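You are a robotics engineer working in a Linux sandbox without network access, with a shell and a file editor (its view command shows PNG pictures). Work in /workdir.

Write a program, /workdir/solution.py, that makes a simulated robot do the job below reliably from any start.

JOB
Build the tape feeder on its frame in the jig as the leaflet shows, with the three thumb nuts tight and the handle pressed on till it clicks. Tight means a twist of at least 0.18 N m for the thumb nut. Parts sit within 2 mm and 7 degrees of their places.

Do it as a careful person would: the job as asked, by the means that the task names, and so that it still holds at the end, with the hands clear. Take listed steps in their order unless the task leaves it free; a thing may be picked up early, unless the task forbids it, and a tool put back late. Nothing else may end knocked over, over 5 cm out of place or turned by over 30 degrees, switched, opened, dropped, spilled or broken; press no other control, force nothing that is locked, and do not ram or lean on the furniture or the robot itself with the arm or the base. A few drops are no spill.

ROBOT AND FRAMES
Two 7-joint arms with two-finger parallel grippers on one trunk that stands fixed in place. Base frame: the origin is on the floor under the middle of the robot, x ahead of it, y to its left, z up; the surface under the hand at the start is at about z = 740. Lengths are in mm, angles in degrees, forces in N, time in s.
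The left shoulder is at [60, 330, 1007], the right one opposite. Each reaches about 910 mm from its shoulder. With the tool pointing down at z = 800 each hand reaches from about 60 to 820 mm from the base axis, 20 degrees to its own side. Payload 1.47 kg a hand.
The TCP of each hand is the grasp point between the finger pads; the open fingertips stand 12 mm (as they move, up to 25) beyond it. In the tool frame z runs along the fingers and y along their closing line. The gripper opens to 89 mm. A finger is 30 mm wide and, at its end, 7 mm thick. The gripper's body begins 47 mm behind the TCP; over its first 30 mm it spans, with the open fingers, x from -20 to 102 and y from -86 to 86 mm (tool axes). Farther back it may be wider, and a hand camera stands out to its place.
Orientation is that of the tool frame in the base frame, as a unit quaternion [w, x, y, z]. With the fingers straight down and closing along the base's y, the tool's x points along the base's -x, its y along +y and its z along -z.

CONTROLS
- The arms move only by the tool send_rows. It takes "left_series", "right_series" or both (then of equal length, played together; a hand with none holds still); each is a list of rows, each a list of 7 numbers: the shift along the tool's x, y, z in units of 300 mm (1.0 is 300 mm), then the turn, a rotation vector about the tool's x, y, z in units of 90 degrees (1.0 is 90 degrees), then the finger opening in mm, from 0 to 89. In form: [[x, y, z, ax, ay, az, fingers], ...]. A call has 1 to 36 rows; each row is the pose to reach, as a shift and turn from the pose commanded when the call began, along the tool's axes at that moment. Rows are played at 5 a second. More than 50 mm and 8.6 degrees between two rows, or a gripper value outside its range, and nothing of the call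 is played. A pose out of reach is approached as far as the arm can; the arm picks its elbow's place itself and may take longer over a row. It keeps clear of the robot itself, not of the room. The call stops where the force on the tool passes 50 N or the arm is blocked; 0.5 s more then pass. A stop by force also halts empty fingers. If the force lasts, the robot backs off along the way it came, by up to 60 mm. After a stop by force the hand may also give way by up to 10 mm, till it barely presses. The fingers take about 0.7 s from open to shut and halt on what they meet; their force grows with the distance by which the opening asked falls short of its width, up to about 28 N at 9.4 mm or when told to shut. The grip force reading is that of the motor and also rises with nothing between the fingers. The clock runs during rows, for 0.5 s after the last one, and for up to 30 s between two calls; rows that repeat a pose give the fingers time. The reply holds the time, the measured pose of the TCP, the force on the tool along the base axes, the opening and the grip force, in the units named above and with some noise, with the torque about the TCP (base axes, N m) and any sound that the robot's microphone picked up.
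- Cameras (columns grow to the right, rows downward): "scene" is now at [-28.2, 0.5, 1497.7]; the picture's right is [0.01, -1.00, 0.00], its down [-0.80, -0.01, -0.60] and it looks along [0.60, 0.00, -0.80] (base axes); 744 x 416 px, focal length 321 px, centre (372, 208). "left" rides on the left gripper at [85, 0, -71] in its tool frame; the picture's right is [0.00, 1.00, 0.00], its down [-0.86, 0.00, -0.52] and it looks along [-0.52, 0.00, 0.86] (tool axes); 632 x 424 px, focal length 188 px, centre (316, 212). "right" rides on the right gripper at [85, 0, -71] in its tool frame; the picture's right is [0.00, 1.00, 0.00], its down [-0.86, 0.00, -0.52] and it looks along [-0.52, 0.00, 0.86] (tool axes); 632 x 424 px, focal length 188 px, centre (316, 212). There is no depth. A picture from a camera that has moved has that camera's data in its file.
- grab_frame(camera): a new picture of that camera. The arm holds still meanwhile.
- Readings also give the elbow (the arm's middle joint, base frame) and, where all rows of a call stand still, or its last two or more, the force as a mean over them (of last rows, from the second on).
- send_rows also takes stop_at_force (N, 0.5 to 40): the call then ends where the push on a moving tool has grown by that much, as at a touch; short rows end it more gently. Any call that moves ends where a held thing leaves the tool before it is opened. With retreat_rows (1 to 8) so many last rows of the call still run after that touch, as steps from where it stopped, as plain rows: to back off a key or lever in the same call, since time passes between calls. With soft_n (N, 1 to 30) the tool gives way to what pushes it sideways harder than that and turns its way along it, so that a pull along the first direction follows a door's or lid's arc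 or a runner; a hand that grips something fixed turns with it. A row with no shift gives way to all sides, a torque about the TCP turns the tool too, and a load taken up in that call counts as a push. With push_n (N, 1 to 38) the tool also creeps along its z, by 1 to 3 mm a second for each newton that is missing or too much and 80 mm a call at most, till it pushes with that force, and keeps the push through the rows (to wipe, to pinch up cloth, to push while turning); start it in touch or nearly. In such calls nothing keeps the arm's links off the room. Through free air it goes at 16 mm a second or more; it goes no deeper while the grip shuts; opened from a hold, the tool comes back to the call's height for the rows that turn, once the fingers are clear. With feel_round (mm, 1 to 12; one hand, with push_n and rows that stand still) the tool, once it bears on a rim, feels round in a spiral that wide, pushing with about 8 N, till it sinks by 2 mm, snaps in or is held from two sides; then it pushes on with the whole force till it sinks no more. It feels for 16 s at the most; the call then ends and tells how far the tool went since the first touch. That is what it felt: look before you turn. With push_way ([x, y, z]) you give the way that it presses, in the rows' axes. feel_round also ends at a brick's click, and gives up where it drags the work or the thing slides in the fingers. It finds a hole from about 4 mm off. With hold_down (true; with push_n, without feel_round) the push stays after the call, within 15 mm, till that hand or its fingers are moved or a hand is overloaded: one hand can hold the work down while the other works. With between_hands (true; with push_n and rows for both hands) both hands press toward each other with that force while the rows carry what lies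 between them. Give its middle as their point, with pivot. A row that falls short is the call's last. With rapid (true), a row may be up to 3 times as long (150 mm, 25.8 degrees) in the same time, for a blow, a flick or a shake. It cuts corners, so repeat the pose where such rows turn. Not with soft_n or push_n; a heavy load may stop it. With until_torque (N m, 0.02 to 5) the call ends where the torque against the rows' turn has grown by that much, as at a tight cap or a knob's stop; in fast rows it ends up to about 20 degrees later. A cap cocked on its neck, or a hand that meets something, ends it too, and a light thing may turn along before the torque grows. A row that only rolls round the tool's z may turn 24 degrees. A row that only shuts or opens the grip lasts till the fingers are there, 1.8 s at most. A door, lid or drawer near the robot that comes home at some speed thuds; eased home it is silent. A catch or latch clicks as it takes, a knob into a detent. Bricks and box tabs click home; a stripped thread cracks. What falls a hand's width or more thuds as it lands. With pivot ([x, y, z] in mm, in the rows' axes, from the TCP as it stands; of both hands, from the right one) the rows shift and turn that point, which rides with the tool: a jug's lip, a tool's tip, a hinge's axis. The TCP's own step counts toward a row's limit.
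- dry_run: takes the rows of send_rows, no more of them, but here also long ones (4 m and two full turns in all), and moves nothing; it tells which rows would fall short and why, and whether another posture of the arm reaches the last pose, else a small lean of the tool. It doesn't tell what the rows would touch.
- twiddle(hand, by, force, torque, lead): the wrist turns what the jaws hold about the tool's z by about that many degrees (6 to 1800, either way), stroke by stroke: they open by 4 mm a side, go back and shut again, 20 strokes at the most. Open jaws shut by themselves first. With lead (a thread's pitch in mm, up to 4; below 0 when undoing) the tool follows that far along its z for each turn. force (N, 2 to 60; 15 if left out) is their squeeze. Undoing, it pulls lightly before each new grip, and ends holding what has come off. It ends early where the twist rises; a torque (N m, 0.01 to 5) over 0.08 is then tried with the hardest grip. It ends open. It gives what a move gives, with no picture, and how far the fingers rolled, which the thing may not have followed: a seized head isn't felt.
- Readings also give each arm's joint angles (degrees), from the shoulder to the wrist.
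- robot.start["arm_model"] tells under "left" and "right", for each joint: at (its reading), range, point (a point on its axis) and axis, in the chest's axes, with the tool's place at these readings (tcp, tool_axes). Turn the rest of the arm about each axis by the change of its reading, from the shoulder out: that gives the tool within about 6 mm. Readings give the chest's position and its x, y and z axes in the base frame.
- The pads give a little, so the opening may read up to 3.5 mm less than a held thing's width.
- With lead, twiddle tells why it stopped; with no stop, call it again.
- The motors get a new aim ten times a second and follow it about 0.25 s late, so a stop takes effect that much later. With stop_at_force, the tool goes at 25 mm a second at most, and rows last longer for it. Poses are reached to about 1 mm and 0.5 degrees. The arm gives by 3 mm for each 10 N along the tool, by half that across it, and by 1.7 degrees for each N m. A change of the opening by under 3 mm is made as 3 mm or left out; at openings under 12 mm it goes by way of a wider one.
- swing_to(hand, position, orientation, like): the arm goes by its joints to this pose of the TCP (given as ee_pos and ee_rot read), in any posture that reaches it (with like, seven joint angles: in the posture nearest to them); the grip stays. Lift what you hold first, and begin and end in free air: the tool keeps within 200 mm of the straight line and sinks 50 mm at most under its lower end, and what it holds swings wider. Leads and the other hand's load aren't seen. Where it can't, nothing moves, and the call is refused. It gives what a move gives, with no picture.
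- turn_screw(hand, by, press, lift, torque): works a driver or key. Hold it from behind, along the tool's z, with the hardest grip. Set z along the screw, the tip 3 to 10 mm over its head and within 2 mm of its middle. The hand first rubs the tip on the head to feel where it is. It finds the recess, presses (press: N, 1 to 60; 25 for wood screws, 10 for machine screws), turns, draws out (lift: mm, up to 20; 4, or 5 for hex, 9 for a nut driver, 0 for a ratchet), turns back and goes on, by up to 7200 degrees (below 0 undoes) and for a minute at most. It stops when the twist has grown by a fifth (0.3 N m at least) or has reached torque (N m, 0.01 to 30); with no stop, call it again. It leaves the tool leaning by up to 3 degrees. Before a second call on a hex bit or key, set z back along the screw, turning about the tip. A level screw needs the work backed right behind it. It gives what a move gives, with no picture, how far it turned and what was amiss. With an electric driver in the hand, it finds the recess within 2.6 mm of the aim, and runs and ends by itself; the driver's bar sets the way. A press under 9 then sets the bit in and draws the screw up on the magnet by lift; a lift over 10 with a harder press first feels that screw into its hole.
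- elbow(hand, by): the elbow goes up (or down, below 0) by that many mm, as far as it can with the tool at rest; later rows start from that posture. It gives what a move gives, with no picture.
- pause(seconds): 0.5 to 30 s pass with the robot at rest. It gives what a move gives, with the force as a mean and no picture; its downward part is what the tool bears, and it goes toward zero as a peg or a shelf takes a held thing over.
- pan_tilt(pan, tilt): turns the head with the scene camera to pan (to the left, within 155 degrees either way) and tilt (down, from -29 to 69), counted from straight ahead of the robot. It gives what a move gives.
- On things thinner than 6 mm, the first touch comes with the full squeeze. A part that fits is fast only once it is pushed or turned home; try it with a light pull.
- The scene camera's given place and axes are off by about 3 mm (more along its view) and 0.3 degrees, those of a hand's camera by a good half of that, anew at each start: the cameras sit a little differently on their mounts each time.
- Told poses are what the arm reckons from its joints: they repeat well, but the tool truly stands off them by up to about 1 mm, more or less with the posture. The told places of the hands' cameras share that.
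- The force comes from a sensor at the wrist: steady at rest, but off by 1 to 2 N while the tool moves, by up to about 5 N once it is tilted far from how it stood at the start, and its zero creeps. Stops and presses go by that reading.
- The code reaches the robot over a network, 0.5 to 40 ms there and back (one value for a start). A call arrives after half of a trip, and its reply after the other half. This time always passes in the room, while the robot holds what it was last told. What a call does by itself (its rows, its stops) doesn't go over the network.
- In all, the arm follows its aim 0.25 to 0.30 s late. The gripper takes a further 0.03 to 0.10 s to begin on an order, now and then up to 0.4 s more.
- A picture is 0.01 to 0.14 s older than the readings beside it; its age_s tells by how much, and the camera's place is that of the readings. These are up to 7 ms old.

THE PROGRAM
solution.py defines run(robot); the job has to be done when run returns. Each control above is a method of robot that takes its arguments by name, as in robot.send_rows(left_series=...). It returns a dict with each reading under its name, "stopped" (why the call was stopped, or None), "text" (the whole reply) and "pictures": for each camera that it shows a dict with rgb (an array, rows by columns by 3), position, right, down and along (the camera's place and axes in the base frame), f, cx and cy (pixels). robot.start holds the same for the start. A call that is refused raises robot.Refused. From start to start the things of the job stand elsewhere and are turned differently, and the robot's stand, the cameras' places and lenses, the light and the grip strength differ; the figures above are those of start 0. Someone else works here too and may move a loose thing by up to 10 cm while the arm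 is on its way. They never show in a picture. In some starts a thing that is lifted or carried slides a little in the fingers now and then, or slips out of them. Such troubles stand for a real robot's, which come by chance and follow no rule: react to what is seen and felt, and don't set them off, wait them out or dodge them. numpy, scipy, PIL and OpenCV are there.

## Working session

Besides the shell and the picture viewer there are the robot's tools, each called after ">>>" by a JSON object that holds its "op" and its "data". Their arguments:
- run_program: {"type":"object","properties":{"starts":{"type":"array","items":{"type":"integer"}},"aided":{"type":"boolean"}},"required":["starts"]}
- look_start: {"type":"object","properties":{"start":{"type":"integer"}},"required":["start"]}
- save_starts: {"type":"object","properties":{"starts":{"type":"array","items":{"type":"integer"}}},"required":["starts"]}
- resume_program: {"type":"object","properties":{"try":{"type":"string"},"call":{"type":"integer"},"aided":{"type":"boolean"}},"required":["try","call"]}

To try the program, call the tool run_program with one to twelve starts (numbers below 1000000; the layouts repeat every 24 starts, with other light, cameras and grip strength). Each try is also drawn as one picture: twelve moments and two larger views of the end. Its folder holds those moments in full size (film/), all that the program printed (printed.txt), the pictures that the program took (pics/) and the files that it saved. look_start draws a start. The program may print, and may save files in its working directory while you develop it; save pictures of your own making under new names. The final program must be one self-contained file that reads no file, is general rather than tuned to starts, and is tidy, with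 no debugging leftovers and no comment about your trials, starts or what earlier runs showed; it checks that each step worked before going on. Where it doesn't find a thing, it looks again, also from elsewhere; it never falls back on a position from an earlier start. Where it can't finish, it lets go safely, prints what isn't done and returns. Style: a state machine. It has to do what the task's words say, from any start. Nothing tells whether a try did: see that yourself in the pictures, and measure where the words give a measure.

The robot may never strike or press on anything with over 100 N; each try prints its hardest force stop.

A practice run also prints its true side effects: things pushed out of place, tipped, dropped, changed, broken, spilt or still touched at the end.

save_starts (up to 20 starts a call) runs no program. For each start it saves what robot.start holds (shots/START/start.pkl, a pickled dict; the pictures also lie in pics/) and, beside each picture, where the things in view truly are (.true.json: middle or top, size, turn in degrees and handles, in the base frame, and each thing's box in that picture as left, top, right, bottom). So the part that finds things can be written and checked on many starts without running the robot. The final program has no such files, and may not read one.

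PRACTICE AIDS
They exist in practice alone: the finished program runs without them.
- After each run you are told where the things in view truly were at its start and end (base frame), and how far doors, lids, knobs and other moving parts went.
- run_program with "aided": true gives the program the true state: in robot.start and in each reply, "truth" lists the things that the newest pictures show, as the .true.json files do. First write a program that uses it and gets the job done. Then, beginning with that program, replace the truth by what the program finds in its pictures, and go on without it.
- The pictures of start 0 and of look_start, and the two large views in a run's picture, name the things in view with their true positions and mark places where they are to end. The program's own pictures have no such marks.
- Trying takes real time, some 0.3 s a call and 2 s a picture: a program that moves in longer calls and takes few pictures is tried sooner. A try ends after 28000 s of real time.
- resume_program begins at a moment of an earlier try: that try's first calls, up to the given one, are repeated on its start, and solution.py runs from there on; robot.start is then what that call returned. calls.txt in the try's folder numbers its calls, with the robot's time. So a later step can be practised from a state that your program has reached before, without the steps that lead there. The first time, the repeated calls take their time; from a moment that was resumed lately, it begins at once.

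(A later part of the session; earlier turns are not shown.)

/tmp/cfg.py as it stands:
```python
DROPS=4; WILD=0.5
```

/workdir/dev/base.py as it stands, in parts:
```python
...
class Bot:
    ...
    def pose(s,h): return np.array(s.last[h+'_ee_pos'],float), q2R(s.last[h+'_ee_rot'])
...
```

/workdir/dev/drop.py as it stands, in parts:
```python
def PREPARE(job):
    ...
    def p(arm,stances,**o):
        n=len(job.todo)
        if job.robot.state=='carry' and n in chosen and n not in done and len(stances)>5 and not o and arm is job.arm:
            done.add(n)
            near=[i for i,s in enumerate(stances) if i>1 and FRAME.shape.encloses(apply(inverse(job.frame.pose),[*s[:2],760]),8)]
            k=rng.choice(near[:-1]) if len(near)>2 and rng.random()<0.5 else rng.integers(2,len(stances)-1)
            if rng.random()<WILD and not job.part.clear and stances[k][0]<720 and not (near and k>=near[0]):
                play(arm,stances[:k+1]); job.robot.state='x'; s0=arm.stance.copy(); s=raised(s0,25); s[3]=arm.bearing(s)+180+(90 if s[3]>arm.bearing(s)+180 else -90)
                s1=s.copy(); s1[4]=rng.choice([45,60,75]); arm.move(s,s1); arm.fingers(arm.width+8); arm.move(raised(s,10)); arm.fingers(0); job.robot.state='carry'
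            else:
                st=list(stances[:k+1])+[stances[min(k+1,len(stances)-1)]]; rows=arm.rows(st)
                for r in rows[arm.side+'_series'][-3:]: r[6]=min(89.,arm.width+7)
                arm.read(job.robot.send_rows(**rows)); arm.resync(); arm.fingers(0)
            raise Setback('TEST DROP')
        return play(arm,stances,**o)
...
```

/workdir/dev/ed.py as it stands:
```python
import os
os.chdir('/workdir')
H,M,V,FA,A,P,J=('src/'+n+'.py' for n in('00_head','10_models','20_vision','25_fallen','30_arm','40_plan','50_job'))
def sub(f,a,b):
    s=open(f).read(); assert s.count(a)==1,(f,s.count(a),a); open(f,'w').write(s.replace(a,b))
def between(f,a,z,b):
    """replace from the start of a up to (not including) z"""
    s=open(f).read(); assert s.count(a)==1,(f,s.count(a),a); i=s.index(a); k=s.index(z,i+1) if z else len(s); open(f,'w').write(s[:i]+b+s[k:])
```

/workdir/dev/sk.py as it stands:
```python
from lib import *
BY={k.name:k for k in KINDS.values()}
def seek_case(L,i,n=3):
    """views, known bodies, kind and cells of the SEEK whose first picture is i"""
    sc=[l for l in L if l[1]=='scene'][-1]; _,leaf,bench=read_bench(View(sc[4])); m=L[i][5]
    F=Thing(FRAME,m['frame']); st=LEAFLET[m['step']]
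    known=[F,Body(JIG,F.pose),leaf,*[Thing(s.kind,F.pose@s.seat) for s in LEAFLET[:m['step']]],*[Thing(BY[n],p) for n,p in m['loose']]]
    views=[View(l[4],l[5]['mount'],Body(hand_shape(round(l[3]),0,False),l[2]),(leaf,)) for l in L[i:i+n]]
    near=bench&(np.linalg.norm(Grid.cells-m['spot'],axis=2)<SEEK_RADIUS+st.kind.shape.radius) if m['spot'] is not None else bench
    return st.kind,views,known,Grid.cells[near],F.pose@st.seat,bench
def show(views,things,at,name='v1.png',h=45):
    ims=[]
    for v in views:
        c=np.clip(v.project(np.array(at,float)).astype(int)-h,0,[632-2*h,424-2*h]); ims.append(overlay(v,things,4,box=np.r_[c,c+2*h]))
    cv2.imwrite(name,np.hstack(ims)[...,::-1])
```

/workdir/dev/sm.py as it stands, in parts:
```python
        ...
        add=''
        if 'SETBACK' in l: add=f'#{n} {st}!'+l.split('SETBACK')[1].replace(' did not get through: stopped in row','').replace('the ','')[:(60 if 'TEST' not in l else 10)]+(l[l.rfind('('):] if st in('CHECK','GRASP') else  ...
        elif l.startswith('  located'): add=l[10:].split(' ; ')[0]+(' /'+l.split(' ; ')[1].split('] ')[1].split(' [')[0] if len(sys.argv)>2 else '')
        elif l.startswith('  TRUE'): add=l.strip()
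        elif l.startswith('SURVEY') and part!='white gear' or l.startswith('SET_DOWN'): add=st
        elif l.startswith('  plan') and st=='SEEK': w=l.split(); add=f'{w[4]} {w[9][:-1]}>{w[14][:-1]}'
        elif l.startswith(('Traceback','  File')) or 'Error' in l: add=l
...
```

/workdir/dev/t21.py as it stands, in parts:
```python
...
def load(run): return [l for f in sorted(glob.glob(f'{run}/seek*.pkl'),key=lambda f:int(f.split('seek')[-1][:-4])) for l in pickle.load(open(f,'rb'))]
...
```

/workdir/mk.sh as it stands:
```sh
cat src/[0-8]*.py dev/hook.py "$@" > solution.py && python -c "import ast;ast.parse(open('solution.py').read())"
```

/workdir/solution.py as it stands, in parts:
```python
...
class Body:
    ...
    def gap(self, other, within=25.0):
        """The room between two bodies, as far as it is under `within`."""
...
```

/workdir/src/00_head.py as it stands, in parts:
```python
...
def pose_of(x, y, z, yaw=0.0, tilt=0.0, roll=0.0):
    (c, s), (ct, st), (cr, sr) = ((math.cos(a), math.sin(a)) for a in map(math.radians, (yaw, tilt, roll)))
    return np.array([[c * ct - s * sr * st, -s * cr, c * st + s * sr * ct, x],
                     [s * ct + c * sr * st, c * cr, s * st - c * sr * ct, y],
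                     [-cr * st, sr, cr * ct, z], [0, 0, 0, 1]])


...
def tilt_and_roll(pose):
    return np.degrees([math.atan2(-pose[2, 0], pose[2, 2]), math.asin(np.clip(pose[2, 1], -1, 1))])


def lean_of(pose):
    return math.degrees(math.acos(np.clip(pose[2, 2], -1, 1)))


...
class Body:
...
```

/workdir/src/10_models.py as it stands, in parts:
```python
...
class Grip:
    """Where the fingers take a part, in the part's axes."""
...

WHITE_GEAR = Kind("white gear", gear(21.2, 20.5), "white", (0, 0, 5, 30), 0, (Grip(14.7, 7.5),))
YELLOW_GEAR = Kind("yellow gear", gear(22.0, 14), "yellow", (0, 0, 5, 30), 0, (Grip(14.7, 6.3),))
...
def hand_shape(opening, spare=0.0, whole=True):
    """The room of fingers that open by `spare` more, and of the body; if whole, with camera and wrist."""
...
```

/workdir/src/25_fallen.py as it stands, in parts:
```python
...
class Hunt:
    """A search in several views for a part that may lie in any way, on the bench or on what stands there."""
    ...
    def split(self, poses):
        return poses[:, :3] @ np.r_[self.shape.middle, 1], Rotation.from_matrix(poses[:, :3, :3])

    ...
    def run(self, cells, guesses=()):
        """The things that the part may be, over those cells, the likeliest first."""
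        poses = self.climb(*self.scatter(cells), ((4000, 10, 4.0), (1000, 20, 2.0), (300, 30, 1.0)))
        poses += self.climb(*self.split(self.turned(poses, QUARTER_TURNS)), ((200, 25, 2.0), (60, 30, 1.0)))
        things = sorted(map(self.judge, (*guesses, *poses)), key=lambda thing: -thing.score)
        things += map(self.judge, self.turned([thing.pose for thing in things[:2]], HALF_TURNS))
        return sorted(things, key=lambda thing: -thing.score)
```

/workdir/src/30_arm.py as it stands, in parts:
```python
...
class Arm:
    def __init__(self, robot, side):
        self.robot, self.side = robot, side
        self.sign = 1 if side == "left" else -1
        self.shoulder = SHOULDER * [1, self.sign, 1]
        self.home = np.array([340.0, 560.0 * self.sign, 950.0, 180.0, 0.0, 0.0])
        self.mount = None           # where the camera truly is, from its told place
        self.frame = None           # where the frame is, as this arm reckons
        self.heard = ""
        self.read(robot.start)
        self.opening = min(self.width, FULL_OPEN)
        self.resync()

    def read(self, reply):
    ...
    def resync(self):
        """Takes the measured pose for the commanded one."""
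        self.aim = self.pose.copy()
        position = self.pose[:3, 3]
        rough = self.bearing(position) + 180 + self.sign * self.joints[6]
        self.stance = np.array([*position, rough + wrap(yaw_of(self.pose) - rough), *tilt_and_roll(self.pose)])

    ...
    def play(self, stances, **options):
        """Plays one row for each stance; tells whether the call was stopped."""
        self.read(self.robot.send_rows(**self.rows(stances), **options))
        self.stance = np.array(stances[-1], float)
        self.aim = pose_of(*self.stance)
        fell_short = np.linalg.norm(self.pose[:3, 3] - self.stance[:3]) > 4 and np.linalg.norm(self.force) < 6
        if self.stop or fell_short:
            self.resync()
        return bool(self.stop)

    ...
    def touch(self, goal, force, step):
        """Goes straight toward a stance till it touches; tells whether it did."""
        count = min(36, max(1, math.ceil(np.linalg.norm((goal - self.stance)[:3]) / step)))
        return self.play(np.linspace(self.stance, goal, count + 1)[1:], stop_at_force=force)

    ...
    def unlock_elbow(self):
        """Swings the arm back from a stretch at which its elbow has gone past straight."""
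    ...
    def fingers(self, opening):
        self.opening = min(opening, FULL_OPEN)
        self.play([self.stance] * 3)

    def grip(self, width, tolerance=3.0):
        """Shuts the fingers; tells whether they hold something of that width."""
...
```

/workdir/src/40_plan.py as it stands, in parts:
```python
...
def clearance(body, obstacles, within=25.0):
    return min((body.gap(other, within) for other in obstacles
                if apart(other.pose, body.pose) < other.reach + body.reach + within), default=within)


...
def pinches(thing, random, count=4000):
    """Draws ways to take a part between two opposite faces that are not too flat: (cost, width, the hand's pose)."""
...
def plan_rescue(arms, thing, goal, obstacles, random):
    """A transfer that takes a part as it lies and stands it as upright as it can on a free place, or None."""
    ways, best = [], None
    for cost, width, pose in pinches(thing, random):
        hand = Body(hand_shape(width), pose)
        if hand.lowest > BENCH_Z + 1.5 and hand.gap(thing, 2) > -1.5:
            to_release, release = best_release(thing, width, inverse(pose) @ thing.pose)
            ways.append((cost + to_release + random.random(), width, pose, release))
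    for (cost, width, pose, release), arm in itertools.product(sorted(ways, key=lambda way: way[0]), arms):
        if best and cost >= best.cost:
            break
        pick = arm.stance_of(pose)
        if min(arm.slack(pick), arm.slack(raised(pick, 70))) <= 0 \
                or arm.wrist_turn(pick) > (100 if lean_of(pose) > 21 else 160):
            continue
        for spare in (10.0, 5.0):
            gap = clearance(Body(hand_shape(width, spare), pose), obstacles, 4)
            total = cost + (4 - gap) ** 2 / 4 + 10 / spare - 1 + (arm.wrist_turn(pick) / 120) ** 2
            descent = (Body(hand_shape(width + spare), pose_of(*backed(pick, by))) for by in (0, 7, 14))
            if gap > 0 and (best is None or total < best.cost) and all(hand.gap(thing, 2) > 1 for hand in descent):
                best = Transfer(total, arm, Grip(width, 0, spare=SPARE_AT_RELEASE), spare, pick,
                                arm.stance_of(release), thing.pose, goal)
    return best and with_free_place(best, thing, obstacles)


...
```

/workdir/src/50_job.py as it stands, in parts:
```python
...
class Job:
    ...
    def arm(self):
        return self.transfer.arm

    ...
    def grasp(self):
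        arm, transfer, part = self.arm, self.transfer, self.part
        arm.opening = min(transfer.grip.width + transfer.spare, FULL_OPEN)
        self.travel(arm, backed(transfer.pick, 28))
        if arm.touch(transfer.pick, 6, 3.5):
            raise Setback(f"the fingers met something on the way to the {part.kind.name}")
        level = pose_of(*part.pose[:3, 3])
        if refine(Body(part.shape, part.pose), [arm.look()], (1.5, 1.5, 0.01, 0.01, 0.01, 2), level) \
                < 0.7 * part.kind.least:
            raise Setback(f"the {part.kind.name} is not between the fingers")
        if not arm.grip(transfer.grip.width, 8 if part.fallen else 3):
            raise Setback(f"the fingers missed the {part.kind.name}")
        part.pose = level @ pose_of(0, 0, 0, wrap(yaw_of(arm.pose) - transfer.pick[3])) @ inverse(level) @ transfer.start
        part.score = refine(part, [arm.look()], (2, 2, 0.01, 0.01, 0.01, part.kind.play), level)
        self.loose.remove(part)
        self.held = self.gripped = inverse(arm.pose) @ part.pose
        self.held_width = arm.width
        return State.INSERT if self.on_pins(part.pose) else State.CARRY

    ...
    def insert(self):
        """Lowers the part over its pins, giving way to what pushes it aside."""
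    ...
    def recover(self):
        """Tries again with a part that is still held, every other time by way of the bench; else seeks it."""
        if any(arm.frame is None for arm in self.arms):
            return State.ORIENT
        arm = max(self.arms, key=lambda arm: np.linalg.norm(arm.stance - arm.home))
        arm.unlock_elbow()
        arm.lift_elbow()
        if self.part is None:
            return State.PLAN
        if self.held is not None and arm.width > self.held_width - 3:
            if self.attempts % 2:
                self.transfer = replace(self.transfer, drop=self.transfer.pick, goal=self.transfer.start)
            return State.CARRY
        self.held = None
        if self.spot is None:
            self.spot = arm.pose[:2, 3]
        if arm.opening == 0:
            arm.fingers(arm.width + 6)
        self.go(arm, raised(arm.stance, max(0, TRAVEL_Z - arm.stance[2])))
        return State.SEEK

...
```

View /workdir/v1.png

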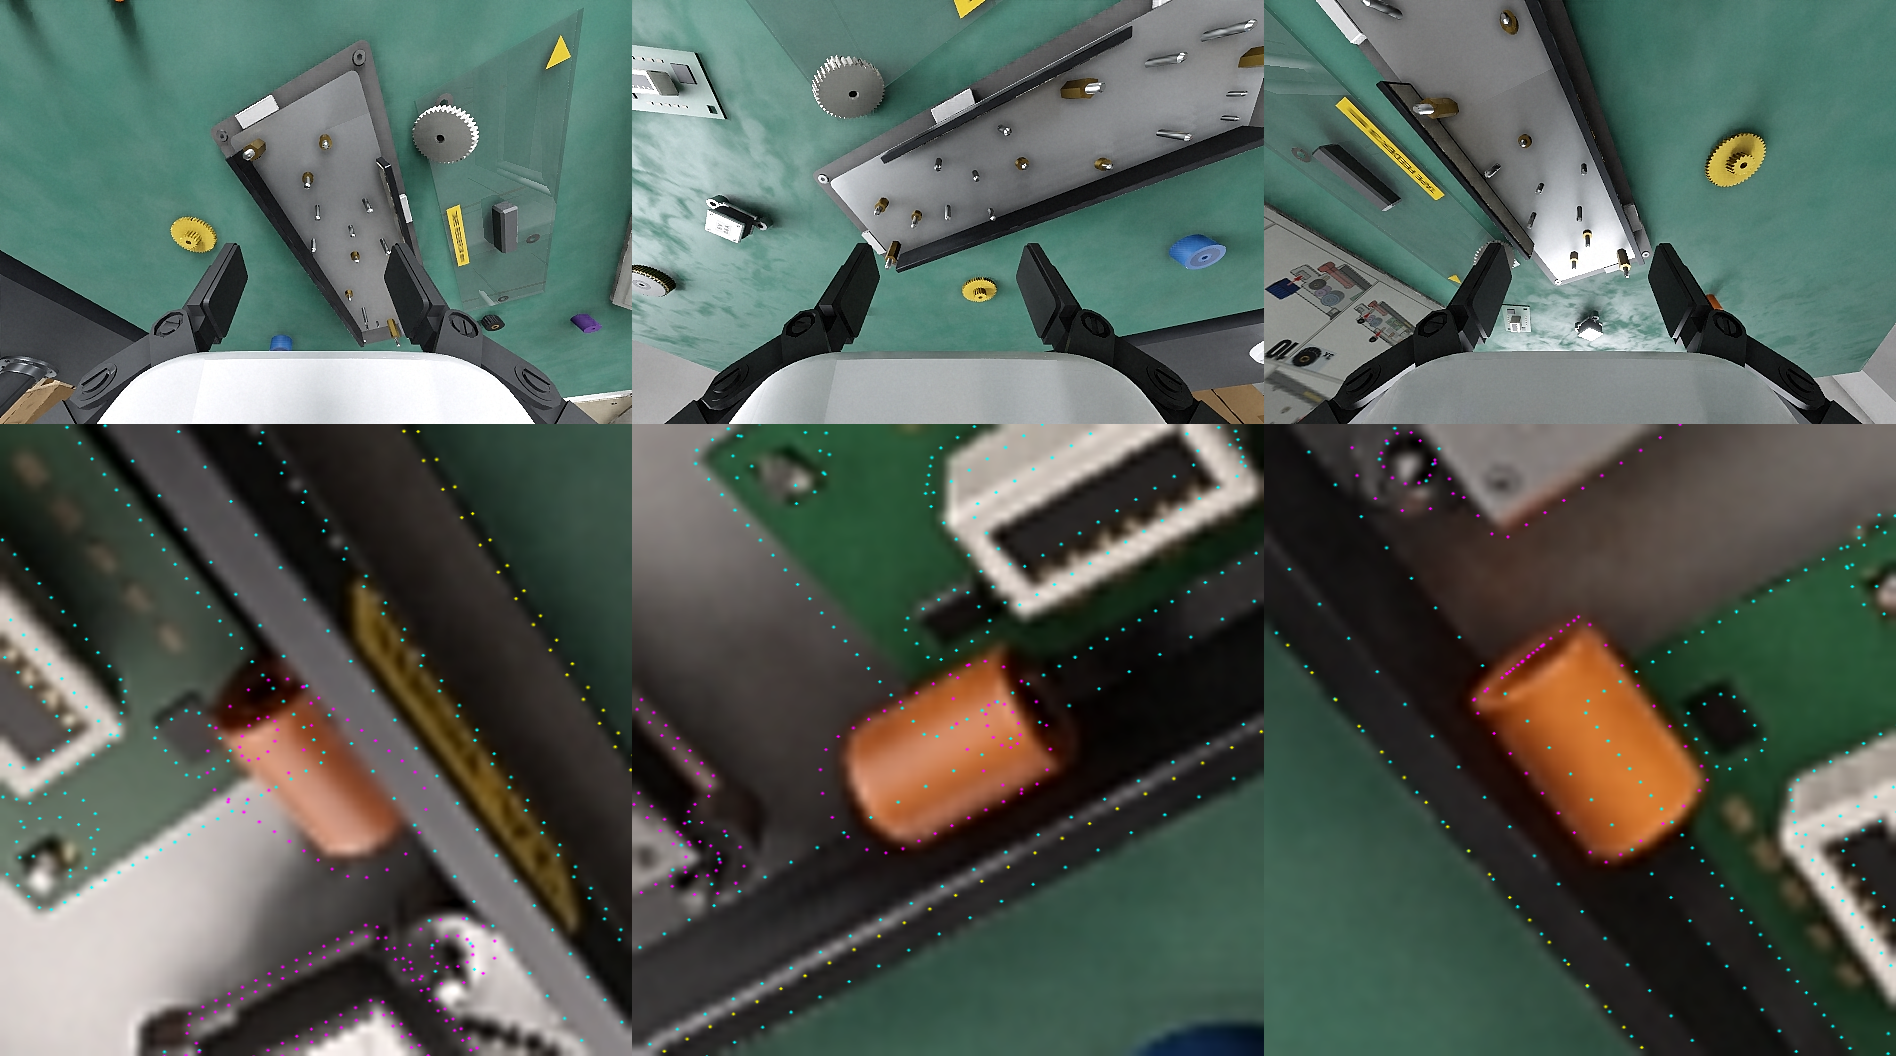

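```bash
cd /workdir && cat > /tmp/e.py <<'E'
import sys; sys.path.insert(0,'dev')
from ed import *
sub(M,'''(0, 0, 5, 30), 0, (Grip(14.7, 7.5),))''','''(0, 0, 5, 30), 0, (Grip(14.7, 7.5),),
                  other_paints=("grey",))''')
E
python /tmp/e.py; cat > /tmp/d.py <<'E'
import sys; sys.path.insert(0,'dev')
from t21 import *
class Rb: start=pickle.load(open('shots/0/start.pkl','rb'))
arms=[Arm(Rb,'left'),Arm(Rb,'right')]
L=load('runs/025_start68'); I=[i for i,l in enumerate(L) if l[0]=='seek'][::3]
kind,views,known,cells,seat,bench=seek_case(L,I[0]); R=Hunt(kind,views,known,bench).run(cells); print(R[0].pose[:3,3],R[0].score)
L=load('runs/025_start70'); I=[i for i,l in enumerate(L) if l[0]=='seek'][::3]
kind,views,known,cells,seat,bench=seek_case(L,I[1]); R=Hunt(kind,views,known,bench).run(cells); t=R[0]; print(t.pose[:3,3],lean_of(t.pose),min(t.gap(k) for k in known))
rng=np.random.default_rng(0)
for k in range(4):
    t0=time.time(); r=plan_rescue(arms,t,seat,known,rng); print(r and (r.cost,r.grip.width,r.spare,r.pick,r.drop,clearance(Body(hand_shape(r.grip.width,r.spare),pose_of(*r.pick)),known)),time.time()-t0)
W=[(clearance(Body(hand_shape(w,4.),p),known),c,w,tilt_and_roll(p)) for c,w,p in pinches(t,rng,20000) if Body(hand_shape(w),p).gap(t,2)>-1.5]
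for w in sorted(W,key=lambda w:-w[0])[:8]: print(w)
E
python /tmp/d.py
```

```text
[666.69 109.31 758.51] 1.298869285518716
[538.39  34.17 759.66] 85.78632958247445 -4.843180719064064
None 8.216800212860107
None 8.264813899993896
None 7.560777425765991
None 7.724898815155029
(-0.73985151788305, np.float64(4.125082350866068), 20, array([ 6.13, -4.21]))
(-0.8631610491059405, np.float64(5.6404793028803), 20, array([8.97, 4.21]))
(-0.8783313171505434, np.float64(9.20026391851133), 20, array([37.84,  4.21]))
(-0.9227074404462599, np.float64(5.185570599937007), 20, array([23.23,  4.21]))
(-0.9515130584268015, np.float64(4.963792922637784), 20, array([-8.4 , -4.21]))
(-0.9667105291025209, np.float64(4.650831009317776), 20, array([20.11,  4.21]))
(-0.9942819248613901, np.float64(4.670289557061777), 20, array([-10.93,  -4.21]))
(-1.016165503276575, np.float64(5.3574217215196125), 20, array([-10.7 ,  -4.21]))
```

```bash
cd /workdir && cat > /tmp/e.py <<'E'
import sys; sys.path.insert(0,'dev')
from ed import *
sub(P,"if gap > 0 and (best is None or total","if gap > -2.5 and (best is None or total")
sub(J,"        if arm.touch(transfer.pick, 6, 3.5):\n","        if arm.touch(transfer.pick, 6, 3.5) and not (part.fallen and arm.stance[2] < transfer.pick[2] + 4):\n")
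sub(A,'''        self.stance = np.array(stances[-1], float)
''','''        last = np.argmin([np.linalg.norm(stance[:3] - self.pose[:3, 3]) for stance in stances])
        self.lately = np.array(stances[max(0, last - 2 * bool(self.stop))][:2])
        self.stance = np.array(stances[-1], float)
''')
sub(A,'''        self.heard = ""
''','''        self.heard = ""
        self.lately = None          # where the hand was just before its last call ended
''')
sub(J,'''        arm = max(self.arms, key=lambda arm: np.linalg.norm(arm.stance - arm.home))
        arm.unlock_elbow()''','''        arm = max(self.arms, key=lambda arm: np.linalg.norm(arm.stance - arm.home))
        arm.unlock_elbow()''')
sub(J,"self.spot = arm.pose[:2, 3]","self.spot = arm.lately")
s=open('dev/drop.py').read()
s=s.replace("arm.resync(); arm.fingers(0)","arm.resync(); arm.fingers(0); arm.lately=stances[k][:2]").replace("s1[4]=rng.choice([45,60,75])","s1[4]=rng.choice([35,50,70])")
open('dev/drop.py','w').write(s)
s=open('dev/sm.py').read()
s=s.replace("add=f'{w[4]} {w[9][:-1]}>{w[14][:-1]}'","add=f'{w[4]} {w[9][:-2]},{w[10][:-3]}>{w[15][:-2]},{w[16][:-3]}'.replace('-0,','0,').replace(',-0','').replace(',0','')").replace("elif l.startswith('  TRUE'): add=l.strip()","elif l.startswith('  TRUE'): w=l.replace('[',' ').replace(']',' ').split(); e=sum((float(a)-b)**2 for a,b in zip(w[1:4],loc))**.5; add=f'T{w[4]}'+(f'@{w[1:4]}'.replace(\"'\",'') if e>4 else '')")
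s=s.replace("elif l.startswith('  located'): add=","elif l.startswith('  located'): loc=[float(x) for x in l[11:l.index(']')].split()]; add=").replace("+(l[l.rfind('('):] if st in('CHECK','GRASP') else '')",".split('(')[0]+(l[l.rfind('('):] if st in('CHECK','GRASP') else '')").replace("or l.startswith('SET_DOWN'): add=st",": add=st")
open('dev/sm.py','w').write(s)
E
python /tmp/e.py; python /tmp/d.py | head -6;  echo "DROPS=7; WILD=0.5; ATTEMPTS_PER_STEP=14" > /tmp/cfg.py && sh mk.sh /tmp/cfg.py dev/drop.py
```

```text
[666.69 109.31 758.51] 1.298869285518716
[538.39  34.17 759.66] 85.78632958247445 -4.843180719064064
(np.float64(17.436840709575616), 14, 10.0, array([530.05,  30.68, 780.47, 272.88,  -8.35,  22.23]), array([450.  , 120.  , 765.22, 139.09,  65.  ,   0.  ]), -2.0059679456437465) 4.537262678146362
(np.float64(16.579636426801155), 14, 5.0, array([531.75,  11.35, 778.67,  92.88,  -9.95, -22.23]), array([390.  ,  60.  , 766.37, 230.71,  70.  ,   0.  ]), -1.8355199395801387) 4.2163732051849365
(np.float64(17.000152792539176), 14, 10.0, array([530.23,  31.3 , 779.94, 272.88, -10.03,  22.23]), array([450.  , 120.  , 765.22, 139.09,  65.  ,   0.  ]), -2.130609557150688) 4.069363355636597
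(np.float64(17.050301562235454), 14, 10.0, array([530.53,  27.31, 779.7 , 272.88,  -3.88,  22.23]), array([450.  , 120.  , 763.7 , 139.09,  70.  ,   0.  ]), -1.779546980420399) 4.12409520149231
```

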